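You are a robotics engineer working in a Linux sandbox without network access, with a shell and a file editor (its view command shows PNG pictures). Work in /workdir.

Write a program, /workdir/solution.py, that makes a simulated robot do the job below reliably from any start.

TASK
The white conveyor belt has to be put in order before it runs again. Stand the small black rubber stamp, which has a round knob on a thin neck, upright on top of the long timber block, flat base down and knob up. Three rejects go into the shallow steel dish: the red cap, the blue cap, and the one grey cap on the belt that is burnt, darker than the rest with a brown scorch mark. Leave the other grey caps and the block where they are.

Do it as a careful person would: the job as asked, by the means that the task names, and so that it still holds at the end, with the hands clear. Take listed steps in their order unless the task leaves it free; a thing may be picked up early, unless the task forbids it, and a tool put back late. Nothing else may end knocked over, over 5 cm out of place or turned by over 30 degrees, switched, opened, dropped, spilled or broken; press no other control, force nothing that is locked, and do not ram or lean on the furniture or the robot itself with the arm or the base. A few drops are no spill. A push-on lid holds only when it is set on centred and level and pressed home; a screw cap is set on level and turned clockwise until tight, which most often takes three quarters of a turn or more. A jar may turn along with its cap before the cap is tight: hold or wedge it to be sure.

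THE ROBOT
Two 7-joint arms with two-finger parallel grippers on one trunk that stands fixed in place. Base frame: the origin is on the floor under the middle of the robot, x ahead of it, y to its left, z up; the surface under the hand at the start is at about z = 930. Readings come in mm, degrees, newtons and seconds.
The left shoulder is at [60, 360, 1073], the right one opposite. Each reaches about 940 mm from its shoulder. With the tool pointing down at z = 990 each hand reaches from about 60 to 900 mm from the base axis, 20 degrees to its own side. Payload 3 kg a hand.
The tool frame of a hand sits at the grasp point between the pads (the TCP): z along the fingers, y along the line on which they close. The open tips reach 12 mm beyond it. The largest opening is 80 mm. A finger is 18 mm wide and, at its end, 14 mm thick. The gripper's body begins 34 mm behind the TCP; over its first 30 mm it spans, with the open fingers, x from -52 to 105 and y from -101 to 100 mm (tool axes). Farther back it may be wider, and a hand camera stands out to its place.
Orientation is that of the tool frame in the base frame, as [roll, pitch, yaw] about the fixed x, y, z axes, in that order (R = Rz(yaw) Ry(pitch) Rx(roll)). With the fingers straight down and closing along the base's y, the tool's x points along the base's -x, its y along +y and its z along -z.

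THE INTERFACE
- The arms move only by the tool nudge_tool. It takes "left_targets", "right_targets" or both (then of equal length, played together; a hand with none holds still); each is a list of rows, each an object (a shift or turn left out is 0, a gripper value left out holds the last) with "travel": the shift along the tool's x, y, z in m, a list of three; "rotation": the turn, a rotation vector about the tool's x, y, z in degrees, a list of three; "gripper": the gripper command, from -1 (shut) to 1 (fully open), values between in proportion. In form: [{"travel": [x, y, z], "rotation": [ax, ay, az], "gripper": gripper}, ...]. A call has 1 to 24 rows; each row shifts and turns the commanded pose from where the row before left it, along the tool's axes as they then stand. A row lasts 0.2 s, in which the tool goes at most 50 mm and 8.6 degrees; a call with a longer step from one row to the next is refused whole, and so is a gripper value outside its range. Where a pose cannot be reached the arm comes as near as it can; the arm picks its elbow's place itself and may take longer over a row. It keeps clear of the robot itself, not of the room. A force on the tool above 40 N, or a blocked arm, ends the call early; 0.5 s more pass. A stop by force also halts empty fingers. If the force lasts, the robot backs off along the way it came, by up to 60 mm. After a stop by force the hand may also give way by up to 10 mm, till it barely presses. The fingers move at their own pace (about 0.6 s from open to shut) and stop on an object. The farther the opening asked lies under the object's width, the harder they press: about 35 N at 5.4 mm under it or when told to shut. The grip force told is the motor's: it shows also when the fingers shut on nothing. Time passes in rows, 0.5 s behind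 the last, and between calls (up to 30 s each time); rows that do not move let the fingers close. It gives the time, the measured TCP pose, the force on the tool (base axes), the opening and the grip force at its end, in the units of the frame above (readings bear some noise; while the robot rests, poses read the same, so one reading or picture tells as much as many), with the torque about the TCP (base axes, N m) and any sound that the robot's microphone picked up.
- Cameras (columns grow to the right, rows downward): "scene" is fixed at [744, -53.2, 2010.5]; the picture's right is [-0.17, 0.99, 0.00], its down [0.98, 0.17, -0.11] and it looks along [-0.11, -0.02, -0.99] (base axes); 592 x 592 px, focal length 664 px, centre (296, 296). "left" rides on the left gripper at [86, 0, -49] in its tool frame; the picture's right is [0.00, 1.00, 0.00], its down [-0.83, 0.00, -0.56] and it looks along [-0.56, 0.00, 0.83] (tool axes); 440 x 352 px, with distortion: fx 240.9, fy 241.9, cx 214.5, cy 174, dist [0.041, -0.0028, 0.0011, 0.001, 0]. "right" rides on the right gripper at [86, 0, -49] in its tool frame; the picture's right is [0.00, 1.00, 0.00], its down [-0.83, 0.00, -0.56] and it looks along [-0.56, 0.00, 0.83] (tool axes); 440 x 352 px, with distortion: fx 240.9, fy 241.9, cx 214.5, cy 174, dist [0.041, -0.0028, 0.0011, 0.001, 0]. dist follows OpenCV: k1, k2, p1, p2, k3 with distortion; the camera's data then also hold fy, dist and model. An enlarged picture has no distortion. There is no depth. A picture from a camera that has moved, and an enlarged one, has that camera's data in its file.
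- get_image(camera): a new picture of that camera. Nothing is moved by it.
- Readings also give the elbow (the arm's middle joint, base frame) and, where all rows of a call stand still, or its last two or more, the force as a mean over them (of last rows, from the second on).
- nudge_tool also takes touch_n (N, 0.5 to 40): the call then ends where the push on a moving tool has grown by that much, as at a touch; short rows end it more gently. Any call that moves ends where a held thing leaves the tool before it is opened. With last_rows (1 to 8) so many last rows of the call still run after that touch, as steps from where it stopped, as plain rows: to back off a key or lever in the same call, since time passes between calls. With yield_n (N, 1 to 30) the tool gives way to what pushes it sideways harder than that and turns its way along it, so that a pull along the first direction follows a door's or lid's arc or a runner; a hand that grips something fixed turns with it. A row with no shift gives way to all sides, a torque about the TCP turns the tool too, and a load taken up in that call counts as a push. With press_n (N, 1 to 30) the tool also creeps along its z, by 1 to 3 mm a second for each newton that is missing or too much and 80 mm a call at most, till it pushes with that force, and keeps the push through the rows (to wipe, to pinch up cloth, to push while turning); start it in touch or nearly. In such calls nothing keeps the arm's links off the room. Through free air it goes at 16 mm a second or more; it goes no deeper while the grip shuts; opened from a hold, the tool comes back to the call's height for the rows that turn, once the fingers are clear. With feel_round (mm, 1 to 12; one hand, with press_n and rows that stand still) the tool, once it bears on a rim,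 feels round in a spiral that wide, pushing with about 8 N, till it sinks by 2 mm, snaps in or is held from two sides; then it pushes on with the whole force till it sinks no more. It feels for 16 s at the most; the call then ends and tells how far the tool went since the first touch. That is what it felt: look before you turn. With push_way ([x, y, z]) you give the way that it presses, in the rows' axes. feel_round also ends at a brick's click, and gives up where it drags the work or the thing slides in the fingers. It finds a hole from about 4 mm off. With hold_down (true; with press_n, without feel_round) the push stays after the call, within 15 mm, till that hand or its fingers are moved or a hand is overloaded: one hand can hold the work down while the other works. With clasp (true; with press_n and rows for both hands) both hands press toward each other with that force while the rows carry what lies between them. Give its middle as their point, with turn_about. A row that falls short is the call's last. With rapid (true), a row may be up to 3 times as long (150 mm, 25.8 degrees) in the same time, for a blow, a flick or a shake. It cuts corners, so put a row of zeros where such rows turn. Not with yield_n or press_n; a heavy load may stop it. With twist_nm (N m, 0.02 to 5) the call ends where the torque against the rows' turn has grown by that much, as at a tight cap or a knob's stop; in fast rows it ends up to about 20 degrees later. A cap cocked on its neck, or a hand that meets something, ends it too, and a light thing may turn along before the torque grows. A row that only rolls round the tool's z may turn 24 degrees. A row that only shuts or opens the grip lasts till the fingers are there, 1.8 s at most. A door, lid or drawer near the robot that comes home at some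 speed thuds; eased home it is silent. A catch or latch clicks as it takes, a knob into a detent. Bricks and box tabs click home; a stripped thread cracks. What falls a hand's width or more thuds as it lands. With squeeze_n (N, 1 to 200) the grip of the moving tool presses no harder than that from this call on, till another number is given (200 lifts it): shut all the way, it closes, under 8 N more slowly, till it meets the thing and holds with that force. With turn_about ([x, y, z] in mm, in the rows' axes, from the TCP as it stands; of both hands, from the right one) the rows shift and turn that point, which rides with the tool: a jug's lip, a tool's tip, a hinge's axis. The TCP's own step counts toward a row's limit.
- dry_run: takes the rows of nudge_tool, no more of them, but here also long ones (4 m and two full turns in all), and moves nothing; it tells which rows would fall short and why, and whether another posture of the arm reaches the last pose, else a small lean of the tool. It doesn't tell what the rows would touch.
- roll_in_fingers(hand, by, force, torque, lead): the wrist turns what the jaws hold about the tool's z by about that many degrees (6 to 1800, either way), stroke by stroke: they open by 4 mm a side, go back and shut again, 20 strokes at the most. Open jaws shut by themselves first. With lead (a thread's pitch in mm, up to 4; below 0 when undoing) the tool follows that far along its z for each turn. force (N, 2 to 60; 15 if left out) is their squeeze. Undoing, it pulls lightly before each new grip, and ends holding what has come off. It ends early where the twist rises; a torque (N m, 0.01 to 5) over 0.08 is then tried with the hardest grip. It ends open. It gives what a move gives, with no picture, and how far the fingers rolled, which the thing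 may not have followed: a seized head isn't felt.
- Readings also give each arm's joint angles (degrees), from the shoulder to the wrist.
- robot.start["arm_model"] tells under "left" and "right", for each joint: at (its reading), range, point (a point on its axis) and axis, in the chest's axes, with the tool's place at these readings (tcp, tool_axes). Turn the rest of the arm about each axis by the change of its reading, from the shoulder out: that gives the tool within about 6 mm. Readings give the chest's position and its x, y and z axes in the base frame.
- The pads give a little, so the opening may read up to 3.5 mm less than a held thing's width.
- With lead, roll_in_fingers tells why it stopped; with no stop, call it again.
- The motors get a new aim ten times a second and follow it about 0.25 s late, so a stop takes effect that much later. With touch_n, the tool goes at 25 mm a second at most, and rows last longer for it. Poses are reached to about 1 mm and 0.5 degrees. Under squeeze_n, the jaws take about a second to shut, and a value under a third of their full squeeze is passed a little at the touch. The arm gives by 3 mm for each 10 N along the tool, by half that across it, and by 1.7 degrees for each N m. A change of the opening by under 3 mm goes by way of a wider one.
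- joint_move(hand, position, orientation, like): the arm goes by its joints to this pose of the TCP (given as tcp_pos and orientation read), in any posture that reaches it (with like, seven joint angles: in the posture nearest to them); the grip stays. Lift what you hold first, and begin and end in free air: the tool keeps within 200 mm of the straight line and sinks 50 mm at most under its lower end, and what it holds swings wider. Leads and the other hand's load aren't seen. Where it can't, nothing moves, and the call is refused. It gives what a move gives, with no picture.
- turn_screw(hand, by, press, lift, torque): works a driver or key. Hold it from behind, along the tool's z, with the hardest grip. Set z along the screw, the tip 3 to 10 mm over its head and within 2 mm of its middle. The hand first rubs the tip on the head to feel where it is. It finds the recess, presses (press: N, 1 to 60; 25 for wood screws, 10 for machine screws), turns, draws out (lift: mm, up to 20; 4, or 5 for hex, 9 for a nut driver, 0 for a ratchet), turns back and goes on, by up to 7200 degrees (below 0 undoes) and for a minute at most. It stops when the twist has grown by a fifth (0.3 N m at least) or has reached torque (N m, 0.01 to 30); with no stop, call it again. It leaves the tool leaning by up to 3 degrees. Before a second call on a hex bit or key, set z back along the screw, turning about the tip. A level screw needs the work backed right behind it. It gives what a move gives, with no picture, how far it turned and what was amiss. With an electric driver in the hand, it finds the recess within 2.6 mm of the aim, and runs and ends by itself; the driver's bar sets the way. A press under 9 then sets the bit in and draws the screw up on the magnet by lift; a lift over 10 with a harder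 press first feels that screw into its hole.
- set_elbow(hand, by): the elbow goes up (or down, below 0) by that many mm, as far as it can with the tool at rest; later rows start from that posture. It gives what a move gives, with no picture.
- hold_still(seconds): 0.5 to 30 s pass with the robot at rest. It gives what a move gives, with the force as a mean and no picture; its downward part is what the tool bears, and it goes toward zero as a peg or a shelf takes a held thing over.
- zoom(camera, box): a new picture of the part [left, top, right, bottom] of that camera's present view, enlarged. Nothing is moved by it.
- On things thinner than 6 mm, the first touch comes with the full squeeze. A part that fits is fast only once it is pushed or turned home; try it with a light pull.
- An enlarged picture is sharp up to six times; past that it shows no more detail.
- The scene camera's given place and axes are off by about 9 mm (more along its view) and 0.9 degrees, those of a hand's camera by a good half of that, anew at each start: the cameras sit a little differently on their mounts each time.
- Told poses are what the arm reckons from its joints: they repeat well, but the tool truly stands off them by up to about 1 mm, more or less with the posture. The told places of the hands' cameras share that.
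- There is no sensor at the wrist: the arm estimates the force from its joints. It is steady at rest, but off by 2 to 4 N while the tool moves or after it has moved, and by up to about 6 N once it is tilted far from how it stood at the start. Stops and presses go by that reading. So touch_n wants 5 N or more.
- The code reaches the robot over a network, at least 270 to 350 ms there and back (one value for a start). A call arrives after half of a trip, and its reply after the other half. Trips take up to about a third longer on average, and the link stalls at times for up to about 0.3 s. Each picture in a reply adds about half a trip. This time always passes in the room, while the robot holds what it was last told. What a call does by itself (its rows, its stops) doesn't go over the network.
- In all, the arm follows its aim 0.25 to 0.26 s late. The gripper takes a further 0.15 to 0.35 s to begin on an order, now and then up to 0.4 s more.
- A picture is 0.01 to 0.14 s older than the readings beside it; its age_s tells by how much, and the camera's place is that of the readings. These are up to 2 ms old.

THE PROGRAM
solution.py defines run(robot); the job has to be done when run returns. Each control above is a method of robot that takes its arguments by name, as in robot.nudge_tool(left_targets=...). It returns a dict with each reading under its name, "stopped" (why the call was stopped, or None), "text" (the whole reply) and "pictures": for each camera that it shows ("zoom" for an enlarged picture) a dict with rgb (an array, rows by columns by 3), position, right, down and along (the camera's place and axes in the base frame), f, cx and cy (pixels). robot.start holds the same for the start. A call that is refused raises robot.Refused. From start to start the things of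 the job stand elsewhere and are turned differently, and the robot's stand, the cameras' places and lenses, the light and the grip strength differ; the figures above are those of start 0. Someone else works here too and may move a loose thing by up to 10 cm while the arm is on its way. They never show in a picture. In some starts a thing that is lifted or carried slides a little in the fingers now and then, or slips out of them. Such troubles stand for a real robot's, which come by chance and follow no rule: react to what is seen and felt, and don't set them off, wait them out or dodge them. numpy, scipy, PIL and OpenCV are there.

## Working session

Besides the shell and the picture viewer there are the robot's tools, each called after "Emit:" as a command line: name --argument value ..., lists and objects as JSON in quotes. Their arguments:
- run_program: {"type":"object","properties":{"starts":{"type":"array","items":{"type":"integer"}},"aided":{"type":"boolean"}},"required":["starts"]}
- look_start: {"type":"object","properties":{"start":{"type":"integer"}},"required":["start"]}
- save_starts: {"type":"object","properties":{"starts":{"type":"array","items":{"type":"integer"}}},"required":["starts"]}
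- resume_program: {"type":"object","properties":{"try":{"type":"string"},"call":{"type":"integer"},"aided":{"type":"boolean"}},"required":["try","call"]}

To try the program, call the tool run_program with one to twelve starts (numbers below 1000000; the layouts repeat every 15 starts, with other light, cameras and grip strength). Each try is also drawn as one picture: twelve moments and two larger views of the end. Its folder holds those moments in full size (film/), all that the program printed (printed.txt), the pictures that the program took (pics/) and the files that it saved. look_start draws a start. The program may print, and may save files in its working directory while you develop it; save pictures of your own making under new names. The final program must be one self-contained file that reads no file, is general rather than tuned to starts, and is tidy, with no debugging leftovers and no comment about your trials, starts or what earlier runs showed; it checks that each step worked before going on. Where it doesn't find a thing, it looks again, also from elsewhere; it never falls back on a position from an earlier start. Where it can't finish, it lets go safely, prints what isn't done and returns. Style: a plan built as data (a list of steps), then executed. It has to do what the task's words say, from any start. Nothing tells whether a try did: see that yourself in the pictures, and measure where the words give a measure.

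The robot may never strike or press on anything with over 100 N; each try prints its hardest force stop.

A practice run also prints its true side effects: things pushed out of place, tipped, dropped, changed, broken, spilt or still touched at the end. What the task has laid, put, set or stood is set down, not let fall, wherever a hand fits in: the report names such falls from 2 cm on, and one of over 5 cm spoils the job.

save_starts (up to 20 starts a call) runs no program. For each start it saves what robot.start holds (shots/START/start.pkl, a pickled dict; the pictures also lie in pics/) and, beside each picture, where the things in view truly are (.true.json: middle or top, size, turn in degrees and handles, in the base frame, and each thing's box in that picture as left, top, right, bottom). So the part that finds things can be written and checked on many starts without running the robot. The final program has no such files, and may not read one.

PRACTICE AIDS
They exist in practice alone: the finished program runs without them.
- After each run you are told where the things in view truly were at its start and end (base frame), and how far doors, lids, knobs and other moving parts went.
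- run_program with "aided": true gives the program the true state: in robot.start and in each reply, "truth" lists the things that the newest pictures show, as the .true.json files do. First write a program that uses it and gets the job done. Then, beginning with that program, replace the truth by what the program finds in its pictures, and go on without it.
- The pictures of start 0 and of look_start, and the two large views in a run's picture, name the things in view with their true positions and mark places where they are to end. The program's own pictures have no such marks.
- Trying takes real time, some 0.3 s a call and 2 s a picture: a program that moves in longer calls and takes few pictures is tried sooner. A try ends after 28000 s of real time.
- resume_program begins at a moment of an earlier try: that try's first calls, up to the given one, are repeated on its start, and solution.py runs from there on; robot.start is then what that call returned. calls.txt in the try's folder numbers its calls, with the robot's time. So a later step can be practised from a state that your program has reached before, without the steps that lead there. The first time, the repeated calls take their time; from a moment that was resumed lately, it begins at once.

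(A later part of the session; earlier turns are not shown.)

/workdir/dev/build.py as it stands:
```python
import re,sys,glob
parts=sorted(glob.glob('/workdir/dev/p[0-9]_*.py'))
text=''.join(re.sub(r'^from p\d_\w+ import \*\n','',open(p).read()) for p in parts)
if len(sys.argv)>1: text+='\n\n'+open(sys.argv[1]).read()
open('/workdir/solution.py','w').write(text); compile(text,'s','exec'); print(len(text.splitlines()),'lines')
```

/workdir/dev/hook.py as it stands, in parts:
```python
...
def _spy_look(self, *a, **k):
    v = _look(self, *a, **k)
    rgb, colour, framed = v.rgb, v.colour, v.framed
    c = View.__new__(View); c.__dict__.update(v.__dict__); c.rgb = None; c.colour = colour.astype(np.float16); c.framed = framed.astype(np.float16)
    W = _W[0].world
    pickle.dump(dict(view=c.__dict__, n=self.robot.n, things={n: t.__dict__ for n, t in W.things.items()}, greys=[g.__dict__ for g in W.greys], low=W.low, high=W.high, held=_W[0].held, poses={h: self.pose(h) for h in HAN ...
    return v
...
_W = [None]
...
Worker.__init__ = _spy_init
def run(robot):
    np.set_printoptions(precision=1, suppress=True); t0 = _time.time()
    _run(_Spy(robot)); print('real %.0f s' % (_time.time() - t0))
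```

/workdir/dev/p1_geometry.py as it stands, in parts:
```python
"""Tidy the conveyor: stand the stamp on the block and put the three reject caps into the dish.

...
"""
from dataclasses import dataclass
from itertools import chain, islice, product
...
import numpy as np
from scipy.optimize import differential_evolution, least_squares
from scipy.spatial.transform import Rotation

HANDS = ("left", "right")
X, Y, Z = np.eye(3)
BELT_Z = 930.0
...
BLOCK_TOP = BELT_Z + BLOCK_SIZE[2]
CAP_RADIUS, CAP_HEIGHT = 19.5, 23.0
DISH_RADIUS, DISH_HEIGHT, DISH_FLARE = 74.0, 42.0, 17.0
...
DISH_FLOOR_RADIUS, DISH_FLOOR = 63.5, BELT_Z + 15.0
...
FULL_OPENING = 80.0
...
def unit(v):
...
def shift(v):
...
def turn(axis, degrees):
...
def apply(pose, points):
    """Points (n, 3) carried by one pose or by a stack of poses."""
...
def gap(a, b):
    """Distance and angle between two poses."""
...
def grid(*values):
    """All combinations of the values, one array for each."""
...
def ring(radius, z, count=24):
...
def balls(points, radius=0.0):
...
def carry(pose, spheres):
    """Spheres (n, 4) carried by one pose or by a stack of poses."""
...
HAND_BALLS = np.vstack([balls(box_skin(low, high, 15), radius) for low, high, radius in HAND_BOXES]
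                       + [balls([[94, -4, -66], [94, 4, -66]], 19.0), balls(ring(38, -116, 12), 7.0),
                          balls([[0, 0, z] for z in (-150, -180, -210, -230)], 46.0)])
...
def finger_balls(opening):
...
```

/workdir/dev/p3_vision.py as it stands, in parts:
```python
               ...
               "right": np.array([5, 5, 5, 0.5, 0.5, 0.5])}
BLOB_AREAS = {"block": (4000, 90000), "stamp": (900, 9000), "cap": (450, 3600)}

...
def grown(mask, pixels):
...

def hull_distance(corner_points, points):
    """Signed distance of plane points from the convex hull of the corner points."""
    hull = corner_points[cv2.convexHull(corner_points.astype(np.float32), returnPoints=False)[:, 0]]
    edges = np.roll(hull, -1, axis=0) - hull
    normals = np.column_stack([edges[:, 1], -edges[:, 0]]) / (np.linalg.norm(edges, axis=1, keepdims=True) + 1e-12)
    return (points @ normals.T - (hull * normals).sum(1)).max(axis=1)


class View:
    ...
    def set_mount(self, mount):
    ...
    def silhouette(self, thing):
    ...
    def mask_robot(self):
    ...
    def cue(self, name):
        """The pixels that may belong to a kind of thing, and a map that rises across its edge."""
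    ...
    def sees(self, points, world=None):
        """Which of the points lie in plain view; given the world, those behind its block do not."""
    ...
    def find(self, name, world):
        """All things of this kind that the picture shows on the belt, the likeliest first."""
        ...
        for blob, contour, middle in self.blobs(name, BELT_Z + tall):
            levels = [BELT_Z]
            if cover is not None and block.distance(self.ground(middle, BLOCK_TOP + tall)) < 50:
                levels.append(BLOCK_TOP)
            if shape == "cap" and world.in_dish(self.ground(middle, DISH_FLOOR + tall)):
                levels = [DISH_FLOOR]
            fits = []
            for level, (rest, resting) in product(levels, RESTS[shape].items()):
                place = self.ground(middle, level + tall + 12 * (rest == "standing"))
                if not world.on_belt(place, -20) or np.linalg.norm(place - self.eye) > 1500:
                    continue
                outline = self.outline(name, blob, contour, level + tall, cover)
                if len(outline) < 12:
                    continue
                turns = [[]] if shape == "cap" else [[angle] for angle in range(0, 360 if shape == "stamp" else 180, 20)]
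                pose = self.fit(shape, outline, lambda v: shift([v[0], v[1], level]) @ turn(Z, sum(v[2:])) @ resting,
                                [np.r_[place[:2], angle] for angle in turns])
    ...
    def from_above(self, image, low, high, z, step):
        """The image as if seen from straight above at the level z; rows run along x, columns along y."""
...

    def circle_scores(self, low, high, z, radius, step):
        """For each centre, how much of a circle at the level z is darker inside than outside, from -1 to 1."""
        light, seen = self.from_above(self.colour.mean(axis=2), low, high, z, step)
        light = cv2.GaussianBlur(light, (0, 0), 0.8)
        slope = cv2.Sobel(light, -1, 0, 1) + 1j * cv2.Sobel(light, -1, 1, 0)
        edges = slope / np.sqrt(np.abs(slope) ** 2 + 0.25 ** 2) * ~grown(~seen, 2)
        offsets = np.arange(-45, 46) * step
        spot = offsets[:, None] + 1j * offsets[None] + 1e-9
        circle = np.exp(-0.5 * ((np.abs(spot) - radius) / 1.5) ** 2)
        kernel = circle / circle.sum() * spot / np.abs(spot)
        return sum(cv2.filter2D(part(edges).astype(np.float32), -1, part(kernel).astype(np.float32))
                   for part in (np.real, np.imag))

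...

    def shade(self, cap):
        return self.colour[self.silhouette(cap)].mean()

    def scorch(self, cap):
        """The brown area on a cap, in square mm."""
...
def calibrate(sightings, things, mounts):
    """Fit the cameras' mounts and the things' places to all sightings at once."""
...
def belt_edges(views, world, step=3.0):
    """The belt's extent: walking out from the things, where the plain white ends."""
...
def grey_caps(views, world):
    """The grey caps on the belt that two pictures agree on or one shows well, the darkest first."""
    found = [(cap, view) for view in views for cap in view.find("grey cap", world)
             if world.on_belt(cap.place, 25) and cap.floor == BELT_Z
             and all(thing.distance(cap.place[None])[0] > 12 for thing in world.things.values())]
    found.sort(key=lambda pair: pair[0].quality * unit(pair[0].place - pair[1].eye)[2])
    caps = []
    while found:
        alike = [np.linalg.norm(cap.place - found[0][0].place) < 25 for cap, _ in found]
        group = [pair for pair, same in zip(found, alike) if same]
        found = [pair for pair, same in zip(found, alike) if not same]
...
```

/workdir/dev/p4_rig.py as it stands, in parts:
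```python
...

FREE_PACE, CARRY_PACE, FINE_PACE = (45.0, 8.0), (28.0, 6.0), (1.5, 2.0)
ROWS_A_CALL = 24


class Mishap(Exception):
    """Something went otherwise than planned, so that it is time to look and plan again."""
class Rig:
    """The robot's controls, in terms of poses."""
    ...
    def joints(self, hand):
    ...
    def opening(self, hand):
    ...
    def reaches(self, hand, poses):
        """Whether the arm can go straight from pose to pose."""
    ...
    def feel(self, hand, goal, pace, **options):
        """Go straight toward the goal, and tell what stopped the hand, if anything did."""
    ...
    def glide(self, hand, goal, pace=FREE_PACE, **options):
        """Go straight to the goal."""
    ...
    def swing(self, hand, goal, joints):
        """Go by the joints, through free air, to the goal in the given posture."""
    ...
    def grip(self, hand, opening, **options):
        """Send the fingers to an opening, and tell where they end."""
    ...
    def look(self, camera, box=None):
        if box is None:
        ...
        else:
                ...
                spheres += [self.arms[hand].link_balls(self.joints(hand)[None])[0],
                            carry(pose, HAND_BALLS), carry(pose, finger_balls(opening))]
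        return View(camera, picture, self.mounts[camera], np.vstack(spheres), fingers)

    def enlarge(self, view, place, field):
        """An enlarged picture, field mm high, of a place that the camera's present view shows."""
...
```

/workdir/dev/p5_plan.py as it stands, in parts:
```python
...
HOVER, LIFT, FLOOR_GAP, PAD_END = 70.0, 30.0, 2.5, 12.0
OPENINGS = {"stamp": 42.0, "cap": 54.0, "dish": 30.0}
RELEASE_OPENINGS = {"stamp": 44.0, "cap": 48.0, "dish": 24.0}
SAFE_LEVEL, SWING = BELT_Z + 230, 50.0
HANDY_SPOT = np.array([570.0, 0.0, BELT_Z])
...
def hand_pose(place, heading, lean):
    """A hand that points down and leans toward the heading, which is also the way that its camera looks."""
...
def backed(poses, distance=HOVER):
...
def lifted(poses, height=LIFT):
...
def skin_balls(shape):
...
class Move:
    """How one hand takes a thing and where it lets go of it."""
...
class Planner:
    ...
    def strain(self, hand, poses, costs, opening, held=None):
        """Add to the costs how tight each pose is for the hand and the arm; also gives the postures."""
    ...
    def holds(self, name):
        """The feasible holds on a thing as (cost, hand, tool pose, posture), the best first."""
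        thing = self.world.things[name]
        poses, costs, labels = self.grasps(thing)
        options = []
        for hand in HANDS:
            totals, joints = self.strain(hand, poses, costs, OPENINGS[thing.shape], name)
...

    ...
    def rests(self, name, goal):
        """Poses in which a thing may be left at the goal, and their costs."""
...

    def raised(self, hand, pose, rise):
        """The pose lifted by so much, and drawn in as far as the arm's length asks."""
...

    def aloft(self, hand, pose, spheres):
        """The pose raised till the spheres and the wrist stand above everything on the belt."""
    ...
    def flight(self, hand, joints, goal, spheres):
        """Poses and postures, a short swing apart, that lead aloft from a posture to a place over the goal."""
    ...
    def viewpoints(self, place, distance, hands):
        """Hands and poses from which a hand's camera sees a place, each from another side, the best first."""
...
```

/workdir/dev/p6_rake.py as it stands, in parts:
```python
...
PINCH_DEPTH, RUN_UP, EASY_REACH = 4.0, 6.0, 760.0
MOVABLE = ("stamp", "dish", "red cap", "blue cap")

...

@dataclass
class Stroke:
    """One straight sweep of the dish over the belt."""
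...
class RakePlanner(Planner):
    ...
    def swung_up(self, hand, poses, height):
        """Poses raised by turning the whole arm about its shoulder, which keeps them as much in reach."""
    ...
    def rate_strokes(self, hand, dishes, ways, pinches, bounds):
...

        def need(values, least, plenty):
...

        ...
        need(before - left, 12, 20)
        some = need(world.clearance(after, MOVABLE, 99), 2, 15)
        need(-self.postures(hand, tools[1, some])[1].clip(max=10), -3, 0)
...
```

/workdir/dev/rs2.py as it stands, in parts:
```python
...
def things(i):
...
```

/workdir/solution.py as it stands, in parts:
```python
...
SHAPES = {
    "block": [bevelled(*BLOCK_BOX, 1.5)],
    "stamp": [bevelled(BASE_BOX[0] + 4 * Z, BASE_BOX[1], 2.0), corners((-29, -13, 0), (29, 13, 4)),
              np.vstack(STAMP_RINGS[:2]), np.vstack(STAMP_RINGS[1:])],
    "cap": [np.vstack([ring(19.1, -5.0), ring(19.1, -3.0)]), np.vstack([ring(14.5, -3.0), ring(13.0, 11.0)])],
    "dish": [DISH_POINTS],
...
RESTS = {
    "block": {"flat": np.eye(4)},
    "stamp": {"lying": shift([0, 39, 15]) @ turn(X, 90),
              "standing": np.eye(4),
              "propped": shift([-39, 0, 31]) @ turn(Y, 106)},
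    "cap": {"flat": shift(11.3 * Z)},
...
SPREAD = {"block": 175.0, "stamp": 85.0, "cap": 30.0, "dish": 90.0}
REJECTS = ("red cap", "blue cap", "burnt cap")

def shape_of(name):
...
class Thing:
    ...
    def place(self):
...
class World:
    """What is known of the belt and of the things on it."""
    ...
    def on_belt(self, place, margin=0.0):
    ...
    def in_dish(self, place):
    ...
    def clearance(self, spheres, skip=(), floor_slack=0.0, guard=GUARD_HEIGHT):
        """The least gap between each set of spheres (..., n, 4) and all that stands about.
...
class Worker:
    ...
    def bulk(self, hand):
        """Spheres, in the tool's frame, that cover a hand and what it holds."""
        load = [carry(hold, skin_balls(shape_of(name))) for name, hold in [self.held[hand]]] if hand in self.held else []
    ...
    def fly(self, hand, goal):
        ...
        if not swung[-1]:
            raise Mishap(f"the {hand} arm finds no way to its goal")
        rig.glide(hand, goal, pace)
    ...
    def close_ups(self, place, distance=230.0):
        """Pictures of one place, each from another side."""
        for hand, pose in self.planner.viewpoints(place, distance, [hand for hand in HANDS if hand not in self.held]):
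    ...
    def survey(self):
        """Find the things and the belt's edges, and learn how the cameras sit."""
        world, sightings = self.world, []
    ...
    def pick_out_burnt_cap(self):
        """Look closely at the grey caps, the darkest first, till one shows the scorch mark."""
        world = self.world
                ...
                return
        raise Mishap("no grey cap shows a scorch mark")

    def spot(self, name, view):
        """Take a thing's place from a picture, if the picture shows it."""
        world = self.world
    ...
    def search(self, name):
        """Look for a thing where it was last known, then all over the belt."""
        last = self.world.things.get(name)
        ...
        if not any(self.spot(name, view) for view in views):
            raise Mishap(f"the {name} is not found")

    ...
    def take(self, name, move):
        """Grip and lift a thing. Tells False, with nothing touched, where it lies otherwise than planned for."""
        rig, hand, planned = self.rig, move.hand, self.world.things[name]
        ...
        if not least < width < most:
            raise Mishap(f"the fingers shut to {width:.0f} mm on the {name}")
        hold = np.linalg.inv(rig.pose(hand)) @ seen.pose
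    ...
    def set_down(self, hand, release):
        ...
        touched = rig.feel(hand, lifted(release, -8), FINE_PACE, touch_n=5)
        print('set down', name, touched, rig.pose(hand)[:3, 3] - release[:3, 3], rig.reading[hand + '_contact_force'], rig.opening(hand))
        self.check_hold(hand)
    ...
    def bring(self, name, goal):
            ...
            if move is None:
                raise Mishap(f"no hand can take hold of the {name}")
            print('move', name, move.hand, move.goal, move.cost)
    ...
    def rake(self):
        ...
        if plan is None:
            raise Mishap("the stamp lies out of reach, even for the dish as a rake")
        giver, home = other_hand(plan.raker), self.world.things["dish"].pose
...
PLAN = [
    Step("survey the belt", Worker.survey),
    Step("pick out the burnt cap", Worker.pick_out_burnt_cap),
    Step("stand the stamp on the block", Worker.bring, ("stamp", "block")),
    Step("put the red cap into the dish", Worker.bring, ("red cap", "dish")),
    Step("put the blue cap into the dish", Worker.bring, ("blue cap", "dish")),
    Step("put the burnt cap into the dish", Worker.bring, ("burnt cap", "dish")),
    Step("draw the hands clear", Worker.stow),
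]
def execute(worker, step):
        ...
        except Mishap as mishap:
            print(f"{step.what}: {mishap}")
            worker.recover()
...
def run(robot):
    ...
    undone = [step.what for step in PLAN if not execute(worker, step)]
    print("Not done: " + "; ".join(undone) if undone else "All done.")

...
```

View /tmp/m.png

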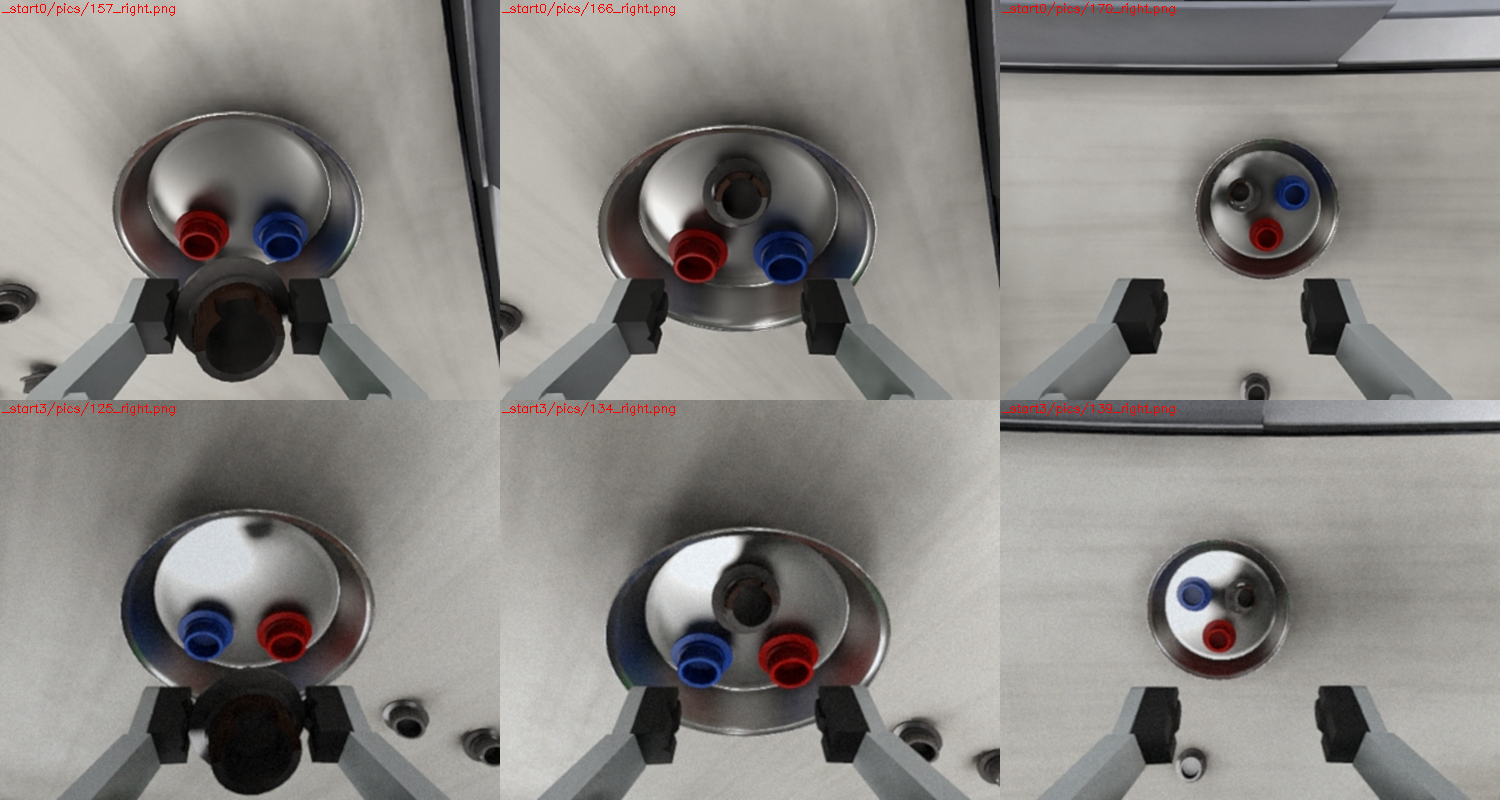

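```bash
cd /workdir/dev; cp p7_job.py old_p7.txt; python3 - <<'E'
p=open('p3_vision.py').read()
old=p[p.index('    def circle_scores('):p.index('    def shade(')]
new='''    def circle_scores(self, light, low, high, z, radius, step):
        """For each centre, how much of a circle at the level z is darker inside than outside, from -1 to 1."""
        light, seen = self.from_above(light, low, high, z, step)
        light = cv2.GaussianBlur(light, (0, 0), 0.8)
        slope = cv2.Sobel(light, -1, 0, 1) + 1j * cv2.Sobel(light, -1, 1, 0)
        edges = slope / np.sqrt(np.abs(slope) ** 2 + 0.25 ** 2) * ~grown(~seen, 2)
        offsets = np.arange(-45, 46) * step
        spot = offsets[:, None] + 1j * offsets[None] + 1e-9
        circle = np.exp(-0.5 * ((np.abs(spot) - radius) / (0.75 * step)) ** 2)
        kernel = circle / circle.sum() * spot / np.abs(spot)
        return sum(cv2.filter2D(part(edges).astype(np.float32), -1, part(kernel).astype(np.float32))
                   for part in (np.real, np.imag))

    def find_dish(self, world, step=2.0):
        """The dish, known by the dark wall between the circles of its rim and its floor."""
        light, low = self.colour.mean(axis=2), world.low - 60
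        score = (self.circle_scores(light, low, world.high, BELT_Z + DISH_HEIGHT - 1, DISH_RADIUS, step)
                 - self.circle_scores(light, low, world.high, DISH_FLOOR, DISH_FLOOR_RADIUS, step)) / 2
        dish = Thing("dish", shift([*(low + step * summit(score)), BELT_Z]), quality=float(score.max()))
        return [dish] if dish.quality > 0.25 and world.on_belt(dish.place, 30) else []

    def find_grey_in_dish(self, world):
        """A grey cap on the dish's shiny floor, known by the dark circles of its flange and its mouth."""
        light, middle = np.log(self.colour.mean(axis=2) + 0.05), world.things["dish"].place[:2]
        low, high = middle - 75, middle + 74.5
        score = (self.circle_scores(light, low, high, DISH_FLOOR + 6, CAP_RADIUS, 1.0)
                 + self.circle_scores(light, low, high, DISH_FLOOR + CAP_HEIGHT - 1, CAP_MOUTH, 1.0)) / 2
        coloured = (self.cue("red cap")[0] | self.cue("blue cap")[0]).astype(np.float32)
        score[cv2.blur(self.from_above(coloured, low, high, DISH_FLOOR + 12, 1.0)[0], (25, 25)) > 0.4] = 0
        score[np.hypot(*np.mgrid[-75:75, -75:75]) > DISH_FLOOR_RADIUS - 12] = 0
        cap = Thing("cap", shift([*(low + summit(score)), DISH_FLOOR]) @ RESTS["cap"]["flat"], floor=DISH_FLOOR,
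                    quality=float(score.max()))
        return [cap] if cap.quality > LEAST_GREY else []

    def belies(self, block):
        """Whether the picture shows that the block no longer stands in this place."""
        scale = self.scale(block.place)
        model, wood = self.silhouette(block), self.cue("block")[0]
        bare = model & ~grown(wood, 5 * scale)
        strayed = wood & grown(model, 60 * scale) & ~grown(model, 5 * scale)
        print('belies', (bare & self.free).sum() / scale ** 2, (strayed & self.free).sum() / scale ** 2, (model & self.free).sum() / scale ** 2)
        return ((bare | strayed) & self.free).sum() / scale ** 2 > 600

'''
p=p.replace(old,new)
p=p.replace('''def hull_distance(''','''def summit(score):
    """The row and column of a map's highest point, finer than its grid."""
    patch = np.pad(score, 3)
    row, column = np.unravel_index(score.argmax(), score.shape)
    weight = np.maximum(patch[row:row + 7, column:column + 7] - 0.9 * score.max(), 0) + 1e-9
    return [row, column] + np.array([weight.sum(axis=1), weight.sum(axis=0)]) @ np.arange(-3, 4) / weight.sum()


def hull_distance(''',1).replace("BLOB_AREAS =","LEAST_GREY = 0.45\nBLOB_AREAS =")
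open('p3_vision.py','w').write(p)
p=open('p1_geometry.py').read()
p=p.replace("CAP_RADIUS, CAP_HEIGHT = 19.5, 23.0","CAP_RADIUS, CAP_MOUTH, CAP_HEIGHT = 19.5, 10.5, 23.0")
p=p.replace("HANDS = (\"left\", \"right\")","HANDS = (\"left\", \"right\")")
open('p1_geometry.py','w').write(p)
p=open('p4_rig.py').read()
p=p.replace('''carry(pose, HAND_BALLS), carry(pose, finger_balls(opening))]''','''carry(pose, np.vstack([HAND_BALLS, finger_balls(opening), LOAD_BALL]))]''').replace("ROWS_A_CALL = 24","ROWS_A_CALL = 24\nLOAD_BALL = balls([[0, 0, 10]], 60.0)")
open('p4_rig.py','w').write(p)
p=open('p5_plan.py').read()
p=p.replace('''        thing = self.world.things[name]
        spots, costs = self.spots_in_dish''','''        thing = self.world.things[name]
        if name == "dish":
            return thing.pose[None], np.zeros(1)
        spots, costs = self.spots_in_dish''')
p=p.replace('''    def raised(self''','''    def next_move(self, name, goal):
        """The move to the goal or, where that is much the tighter, to a handier place on the belt; or None."""
        direct = self.move(name, goal)
        if direct and direct.cost < RELAY_COST:
            return direct
        relay = self.move(name, "belt")
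        return direct if direct and (relay is None or direct.cost < relay.cost + RELAY_COST) else relay

    def raised(self''',1).replace("SAFE_LEVEL, SWING =","RELAY_COST = 4.0\nSAFE_LEVEL, SWING =")
open('p5_plan.py','w').write(p)
p=open('p6_rake.py').read()
p=p.replace("some = need(world.clearance(after, MOVABLE, 99), 2, 15)","some = need(world.clearance(after, set(MOVABLE) - {\"dish\"}, 99), 2, 15)")
p+='''
    def fetch_dish(self, stroke):
        """The move that picks up the dish with the stroke's pinch, or None."""
        poses = self.world.things["dish"].pose @ turn(Z, np.arange(0, 360, 5)) @ stroke.pinch
        costs = self.strain(stroke.hand, poses, np.zeros(len(poses)), OPENINGS["dish"], "dish")[0]
        print('fetch', costs.min())
        best = costs.argmin()
        return Move(stroke.hand, "belt", poses[best], poses[best], costs[best]) if np.isfinite(costs[best]) else None
'''
open('p6_rake.py','w').write(p)
E
cat > p7_job.py <<'E'
from p6_rake import *


# ---------------------------------------------------------------- doing the job

PARK = ((330, 540, 1320), 0, 0)
LOOKOUTS = (((660, 20, 1210), 60, -8), ((560, 130, 1270), -10, -10), ((700, 190, 1250), -90, -10),
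            ((800, 90, 1250), -175, -30), ((520, 420, 1230), 170, -20))
WIDTHS = {"stamp": (22.0, 35.0), "cap": (15.0, 44.0), "dish": (1.2, 12.0)}
LAST_LOOK = {"stamp": HOVER, "cap": HOVER, "dish": 2 * HOVER}
LANDMARKS = ("block", "stamp", "red cap", "blue cap")
LEAST_SCORCH = 20.0
ATTEMPTS = 12


def mirrored(hand, place, heading, lean):
    side = 1.0 if hand == "left" else -1.0
    return hand_pose(np.multiply(place, [1, side, 1]), side * heading, lean)


def apart(a, b):
    return np.linalg.norm(a.place - b.place)


def unmoved(a, b, slack):
    return a.rest == b.rest and np.abs(apply(a.pose, SHAPES[a.shape][0]).mean(axis=0) - apply(b.pose, SHAPES[a.shape][0]).mean(axis=0)).max() < slack and apart(a, b) < slack


@dataclass
class Load:
    """What a hand holds: its name, its pose in the tool's frame, and the fingers' opening on it."""
    hand: str
    name: str
    hold: np.ndarray
    width: float


class Worker:
    def __init__(self, robot):
        self.rig, self.world = Rig(robot), World()
        self.planner = RakePlanner(self.rig.arms, self.world)
        self.load = None
        self.mislaid = set()

    # ---- getting about

    def carried(self, hand):
        return self.load.name if self.load and self.load.hand == hand else None

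    def bulk(self, hand):
        """Spheres, in the tool's frame, that cover a hand and what it holds."""
        load = [carry(self.load.hold, skin_balls(shape_of(self.load.name)))] if self.carried(hand) else []
        return np.vstack([HAND_BALLS, finger_balls(self.rig.opening(hand)), *load])

    def travel(self, hand, goal, onward=()):
        """Bring the hand to the goal: low and straight for a short way or a level carry, else aloft by the joints."""
        rig, name = self.rig, self.carried(hand)
        self.park(HANDS[1 - HANDS.index(hand)])
        start = rig.pose(hand)
        distance, angle = gap(start, goal)
        if (distance < 160 and angle < 50) or (name and max(start[2, 2], goal[2, 2]) < -0.65):
            route = self.planner.route(hand, start, goal, self.bulk(hand), [name])
            if route is not None and rig.reaches(hand, np.array([*route, *onward])):
                for stop in route:
                    rig.glide(hand, stop, CARRY_PACE if name else FREE_PACE)
                return
        self.fly(hand, goal)

    def fly(self, hand, goal):
        rig, bulk = self.rig, self.bulk(hand)
        pace = CARRY_PACE if self.carried(hand) else FREE_PACE
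        rig.glide(hand, self.planner.aloft(hand, rig.pose(hand), bulk), pace)
        swung = [rig.swing(hand, *stop) for stop in zip(*self.planner.flight(hand, rig.joints(hand), goal, bulk))]
        if not swung[-1]:
            raise Mishap(f"the {hand} arm finds no way to its goal")
        rig.glide(hand, goal, pace)

    def park(self, hand):
        if gap(self.rig.pose(hand), mirrored(hand, *PARK))[0] > 20:
            self.fly(hand, mirrored(hand, *PARK))

    def stow(self):
        for hand in HANDS:
            self.park(hand)

    # ---- looking

    def views_from(self, posts):
        """A picture from each of the hands' posts that can be got to."""
        for hand, pose in posts:
            try:
                self.travel(hand, pose)
            except Mishap as mishap:
                print('no view', mishap)
                continue
            yield self.rig.look(hand)

    def overviews(self):
        """Pictures of the whole belt: from the scene camera, then from each free hand at its lookouts."""
        self.stow()
        yield self.rig.look("scene")
        yield from self.views_from((hand, mirrored(hand, *lookout)) for hand, lookout in product(HANDS, LOOKOUTS)
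                                   if not self.carried(hand))

    def close_ups(self, place, distance=230.0):
        """Pictures of one place, each from another side."""
        hands = [hand for hand in HANDS if not self.carried(hand)]
        return self.views_from(self.planner.viewpoints(place, distance, hands))

    def survey(self):
        """Find the things and the belt's edges, and learn how the cameras sit."""
        world, sightings = self.world, []
        views = list(self.overviews())
        for name in LANDMARKS:
            found = [(view, thing) for view in views for thing in view.find(name, world)[:1]]
            if found:
                best = max((thing for _, thing in found),
                           key=lambda one: one.quality + sum(two.quality for _, two in found if apart(one, two) < 20))
                world.things[name] = best
                sightings += [(view, name, thing) for view, thing in found
                              if apart(thing, best) < (70 if view.camera == "scene" else 30)]
        if "block" not in world.things:
            raise Mishap("the block is not seen")
        self.rig.mounts, poses = calibrate(sightings, world.things, self.rig.mounts)
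        for name, pose in poses.items():
            world.things[name].pose = pose
        for view in views:
            view.set_mount(self.rig.mounts[view.camera])
            view.mask_robot()
        dishes = [dish for view in views for dish in view.find_dish(world)]
        if dishes:
            world.things["dish"] = max(dishes, key=lambda dish: dish.quality)
        world.low, world.high = belt_edges(views, world)
        world.greys = grey_caps(views, world)

    def pick_out_burnt_cap(self):
        """Look closely at the grey caps, the darkest first, till one shows the scorch mark."""
        world = self.world
        self.stow()
        scene = self.rig.look("scene")
        doubtful = list(world.greys)
        for cap in world.greys:
            if any(cap is other for other in doubtful) and scene.sees(cap.place + ring(25, 0, 8), world).all():
                close = self.rig.enlarge(scene, cap.place, 170)
                doubtful = [other for other in doubtful if not close.sees(other.place + ring(25, 0, 8), world).all()]
                if self.spot("burnt cap", close):
                    return
        for cap in doubtful + world.greys:
            view = next(self.close_ups(cap.place), None)
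            if view and self.spot("burnt cap", self.rig.enlarge(view, cap.place, 120)):
                return
        raise Mishap("no grey cap shows a scorch mark")

    def burnt_caps(self, view):
        """What may be the burnt cap in a picture: a scorched cap, or once that was seen, a grey one in its place."""
        world, last = self.world, self.world.things.get("burnt cap")
        caps = [cap for cap in view.find("grey cap", world) if not world.in_dish(cap.place)]
        found = sorted((cap for cap in caps if view.scorch(cap) > LEAST_SCORCH), key=view.scorch, reverse=True)
        if last:
            found += [cap for cap in caps if apart(cap, last) < 20 and all(apart(cap, grey) > 25 for grey in world.greys)]
            if world.in_dish(last.place) or "burnt cap" in self.mislaid:
                found += view.find_grey_in_dish(world) if "dish" in world.things else []
        return found

    def spot(self, name, view):
        """Take a thing's place from a picture, if the picture shows it."""
        world = self.world
        if name == "dish":
            found = [dish for dish in view.find_dish(world) if dish.quality > 0.35]
        else:
            found = self.burnt_caps(view) if name == "burnt cap" else view.find(name, world)
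        print('  spot', name, view.camera, found and (found[0].place.round().tolist(), found[0].rest, round(float(found[0].quality), 2)))
        if found:
            world.things[name] = found[0]
            world.greys = [grey for grey in world.greys if apart(grey, found[0]) > 20]
            self.mislaid.discard(name)
        return bool(found)

    def search(self, name):
        """Look for a thing where it was last known, then all over the belt."""
        last = self.world.things.get(name)
        near = islice(self.close_ups(last.place, 450.0 if name == "block" else 300.0), 2) if last else []
        if not any(self.spot(name, view) for view in chain(near, self.overviews())):
            self.mislaid.add(name)
            raise Mishap(f"the {name} is not found")

    def stays(self, name, hand, slack):
        """Look at a thing again, from a hand that hovers there if it can, and tell whether it is where it was."""
        before, hover = self.world.things[name], self.rig.pose(hand)
        if name == "block" and not self.rig.look("scene").belies(before):
            return True
        if name == "block" or not self.spot(name, self.rig.look(hand)):
            self.search(name)
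            if unmoved(before, self.world.things[name], slack):
                self.travel(hand, hover)
        return unmoved(before, self.world.things[name], slack)

    # ---- handling

    def take(self, name, move):
        """Grip and lift a thing. Tells False, with nothing touched, where it lies otherwise than planned for."""
        rig, hand, planned = self.rig, move.hand, self.world.things[name]
        rig.grip(hand, OPENINGS[planned.shape])
        self.travel(hand, backed(move.grasp, LAST_LOOK[planned.shape]), [move.grasp])
        if not self.stays(name, hand, 10):
            return False
        hold = np.linalg.inv(move.grasp) @ planned.pose
        grasp = self.world.things[name].pose @ np.linalg.inv(hold)
        rig.glide(hand, backed(grasp, 30), CARRY_PACE)
        rig.glide(hand, grasp, SLOW_PACE, touch_n=10)
        width = rig.grip(hand, 0)
        print('gripped', name, width, np.round(gap(rig.pose(hand), grasp), 1))
        least, most = WIDTHS[planned.shape]
        if not least < width < most:
            raise Mishap(f"the fingers shut to {width:.0f} mm on the {name}")
        self.load = Load(hand, name, hold, width)
        rig.glide(hand, lifted(grasp), SLOW_PACE)
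        self.check_hold()
        return True

    def check_hold(self):
        load = self.load
        before, load.width = load.width, self.rig.opening(load.hand)
        if load.width < 1.2:
            self.lose_track()
            raise Mishap(f"the {load.name} has slipped out of the fingers")
        if abs(load.width - before) > 5:
            raise Mishap(f"the {load.name} has slid in the fingers")

    def lose_track(self):
        load, self.load = self.load, None
        self.world.things[load.name].pose[:2, 3] = (self.rig.pose(load.hand) @ load.hold)[:2, 3]
        self.mislaid.add(load.name)

    def deliver(self, goal):
        """Carry the held thing to the goal, see that the goal has not moved, and set the thing down there."""
        rig, planner, load = self.rig, self.planner, self.load
        for _ in range(3):
            release, cost = planner.release(load.name, planner.rests(load.name, goal), load.hand, load.hold,
                                            rig.joints(load.hand))
            if not np.isfinite(cost):
                break
            self.travel(load.hand, planner.raised(load.hand, release, 90), [lifted(release), release])
            self.check_hold()
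            if goal == "belt" or self.stays(goal, load.hand, 6):
                return self.set_down(release, goal)
        raise Mishap(f"there is no way to leave the {load.name} at the {goal}")

    def set_down(self, release, goal):
        """Lower the held thing till it is felt to stand, let go, and draw the hand back."""
        rig, load = self.rig, self.load
        rig.glide(load.hand, lifted(release), CARRY_PACE)
        if not rig.feel(load.hand, lifted(release, 8), SLOW_PACE, touch_n=8) or rig.pose(load.hand)[2, 3] > release[2, 3]:
            touched = rig.feel(load.hand, lifted(release, -14), FINE_PACE, touch_n=5)
        self.check_hold()
        print('set down', load.name, bool(touched), (rig.pose(load.hand)[:3, 3] - release[:3, 3]).round(1), rig.reading[load.hand + '_contact_force'], rig.opening(load.hand))
        if not touched and goal == "block":
            rig.glide(load.hand, lifted(release), SLOW_PACE)
            self.mislaid.add(goal)
            raise Mishap(f"the {load.name} meets no {goal}")
        self.world.things[load.name].pose = release @ load.hold
        self.let_go(load.hand, RELEASE_OPENINGS[shape_of(load.name)])

    def let_go(self, hand, opening):
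        self.rig.grip(hand, opening)
        self.load, pose = None, self.rig.pose(hand)
        self.rig.glide(hand, backed(pose, 30), SLOW_PACE)
        self.rig.glide(hand, backed(pose), CARRY_PACE)

    def recover(self):
        """After a mishap: put down what a hand still holds, and draw low hands back."""
        rig = self.rig
        for _ in range(3):
            with suppress(Mishap):
                if self.load:
                    self.check_hold()
                    self.deliver("belt")
        if self.load:
            pose = rig.pose(self.load.hand)
            rig.feel(self.load.hand, lifted(pose, BELT_Z - pose[2, 3]), SLOW_PACE, touch_n=6)
            self.lose_track()
        for hand in HANDS:
            if rig.pose(hand)[2, 3] < SAFE_LEVEL - 20:
                with suppress(Mishap):
                    self.let_go(hand, min(rig.opening(hand) + 20, FULL_OPENING))

    def arrived(self, name, goal):
        thing = self.world.things[name]
        if goal == "dish":
            return self.world.in_dish(thing.place)
        return thing.rest == "standing" and thing.floor == BLOCK_TOP

    def bring(self, name, goal):
        """One try at bringing a thing to its goal, or nearer to it; tells whether it is seen to be there."""
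        for needed in (goal, name):
            if needed not in self.world.things or needed in self.mislaid:
                self.search(needed)
        if not self.arrived(name, goal):
            move = self.planner.next_move(name, goal)
            if move is None and name == "stamp":
                return self.rake()
            if move is None:
                raise Mishap(f"no hand can take hold of the {name}")
            print('move', name, move.hand, move.goal, round(move.cost, 1))
            if self.take(name, move):
                self.deliver(move.goal)
                self.mislaid.add(name)
                if not self.spot(name, self.rig.look(move.hand)):
                    self.search(name)
        return self.arrived(name, goal)

    # ---- raking

    def rake(self):
        """Sweep the stamp nearer with the empty dish, and put the dish back. Tells False, as the stamp is still to move."""
        world, planner = self.world, self.planner
        if "dish" not in world.things or "dish" in self.mislaid:
            self.search("dish")
        if any(world.in_dish(world.things[name].place) for name in REJECTS if name in world.things):
            raise Mishap("the stamp lies out of reach, and the dish is no longer free to serve as a rake")
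        hands = sorted(HANDS, key=lambda hand: np.linalg.norm(world.things["stamp"].place - planner.arms[hand].shoulder))
        stroke = next((stroke for stroke in map(planner.stroke, hands) if stroke and planner.fetch_dish(stroke)), None)
        if stroke is None:
            raise Mishap("the stamp lies out of reach, even for the dish as a rake")
        if self.take("dish", planner.fetch_dish(stroke)):
            self.mislaid.add("stamp")
            self.sweep(stroke)
            self.deliver("belt")
            self.stow()
            scene = self.rig.look("scene")
            for name in ("dish", "red cap", "blue cap"):
                self.spot(name, scene)
        return False

    def sweep(self, stroke):
        rig, planner, hand = self.rig, self.planner, stroke.hand
        self.fly(hand, planner.swung_up(hand, stroke.start, 120))
        self.check_hold()
        rig.look('scene')
        rig.glide(hand, planner.swung_up(hand, stroke.start, 40), CARRY_PACE)
        rig.glide(hand, stroke.start, SLOW_PACE, touch_n=10)
        print('dipped', np.round(gap(rig.pose(hand), stroke.start), 1), rig.joints(hand), rig.reading[hand + '_contact_force'])
        rig.look('scene')
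        end = shift(stroke.way) @ stroke.start
        print('swept', rig.feel(hand, end, SLOW_PACE, touch_n=12), np.round(gap(rig.pose(hand), end), 1), rig.opening(hand))
        rig.look('scene')
        self.world.things["stamp"].pose = shift(rig.pose(hand)[:3, 3] - stroke.start[:3, 3]) @ self.world.things["stamp"].pose
        rig.glide(hand, shift(-8 * unit(stroke.way)) @ rig.pose(hand), SLOW_PACE)
        rig.glide(hand, planner.swung_up(hand, rig.pose(hand), 120), CARRY_PACE)

    def review(self):
        """Look at all four things again, so that any that is out of place is fetched once more."""
        self.stow()
        scene = self.rig.look("scene")
        for name in ("dish", "stamp", *REJECTS):
            thing = self.world.things.get(name)
            seen = thing is not None and scene.sees(thing.place[None]).all()
            if not (seen and self.spot(name, self.rig.enlarge(scene, thing.place, 240))):
                self.mislaid.add(name)


@dataclass
class Step:
    what: str
    action: object
    arguments: tuple = ()


TIDYING = [
    Step("stand the stamp on the block", Worker.bring, ("stamp", "block")),
    Step("put the red cap into the dish", Worker.bring, ("red cap", "dish")),
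    Step("put the blue cap into the dish", Worker.bring, ("blue cap", "dish")),
    Step("put the burnt cap into the dish", Worker.bring, ("burnt cap", "dish")),
]
PLAN = [
    Step("survey the belt", Worker.survey),
    Step("pick out the burnt cap", Worker.pick_out_burnt_cap),
    *TIDYING,
    Step("look the work over", Worker.review),
    *TIDYING,
    Step("draw the hands clear", Worker.stow),
]


def execute(worker, step):
    """Try a step till it works; tells False after too many tries, or when the same mishap keeps coming back."""
    mishaps = []
    for _ in range(ATTEMPTS):
        try:
            if step.action(worker, *step.arguments) is not False:
                return True
        except Mishap as mishap:
            print(f"{step.what}: {mishap}")
            worker.recover()
            mishaps.append(str(mishap))
            if mishaps.count(str(mishap)) == 3:
                break
    return False


def run(robot):
    worker = Worker(robot)
    done = {step.what: execute(worker, step) for step in PLAN}
    undone = [what for what, worked in done.items() if not worked]
    print("Not done: " + "; ".join(undone) if undone else "All done.")
E
python3 - <<'E'
p=open('/workdir/dev/p7_job.py').read()
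old=p[p.index('def unmoved('):p.index('@dataclass\nclass Load')]
p=p.replace(old,'''def unmoved(before, now, slack):
    """Whether two sightings of a thing agree within so many mm and degrees; a block's two ends are alike."""
    ends = (0, 180) if before.shape == "block" else (0,)
    return before.rest == now.rest and any(max(gap(before.pose @ turn(Z, end), now.pose)) < slack for end in ends)


''')
p=p.replace('''        if not rig.feel(load.hand, lifted(release, 8), SLOW_PACE, touch_n=8) or rig.pose(load.hand)[2, 3] > release[2, 3]:
            touched = rig.feel''','''        rig.feel(load.hand, lifted(release, 8), SLOW_PACE, touch_n=8)
        touched = rig.feel''')
open('/workdir/dev/p7_job.py','w').write(p)
p=open('/workdir/dev/p4_rig.py').read()
p=p.replace("FREE_PACE, CARRY_PACE, FINE_PACE = (45.0, 8.0), (28.0, 6.0), (1.5, 2.0)","FREE_PACE, CARRY_PACE, SLOW_PACE, FINE_PACE = (45.0, 8.0), (28.0, 6.0), (5.0, 4.0), (1.5, 2.0)")
open('/workdir/dev/p4_rig.py','w').write(p)
p=open('/workdir/dev/p1_geometry.py').read()
p=p.replace("from dataclasses","from contextlib import suppress\nfrom dataclasses").replace("differential_evolution, ","")
open('/workdir/dev/p1_geometry.py','w').write(p)
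p=open('/workdir/dev/hook.py').read()
p=p.replace("held=_W[0].held","load=_W[0].load and _W[0].load.__dict__")
p=p.replace("def run(robot):","""import builtins as _b
_log = []
def print(*a):
    s = ' '.join(map(str, a)); open('log.txt', 'a').write('%s: %s\\n' % (_W[0] and _W[0].rig.robot.n, s))
    if s.startswith(('Not done', 'All done', 'real', 'stand the', 'put the', 'pick out', 'survey', 'look the', 'draw the')): _b.print(s[:200])
def run(robot):""")
open('/workdir/dev/hook.py','w').write(p)
E
python3 build.py hook.py; python3 -m pyflakes ../solution.py 2>&1 | head
```

```text
1618 lines
python3.13: No module named pyflakes
```

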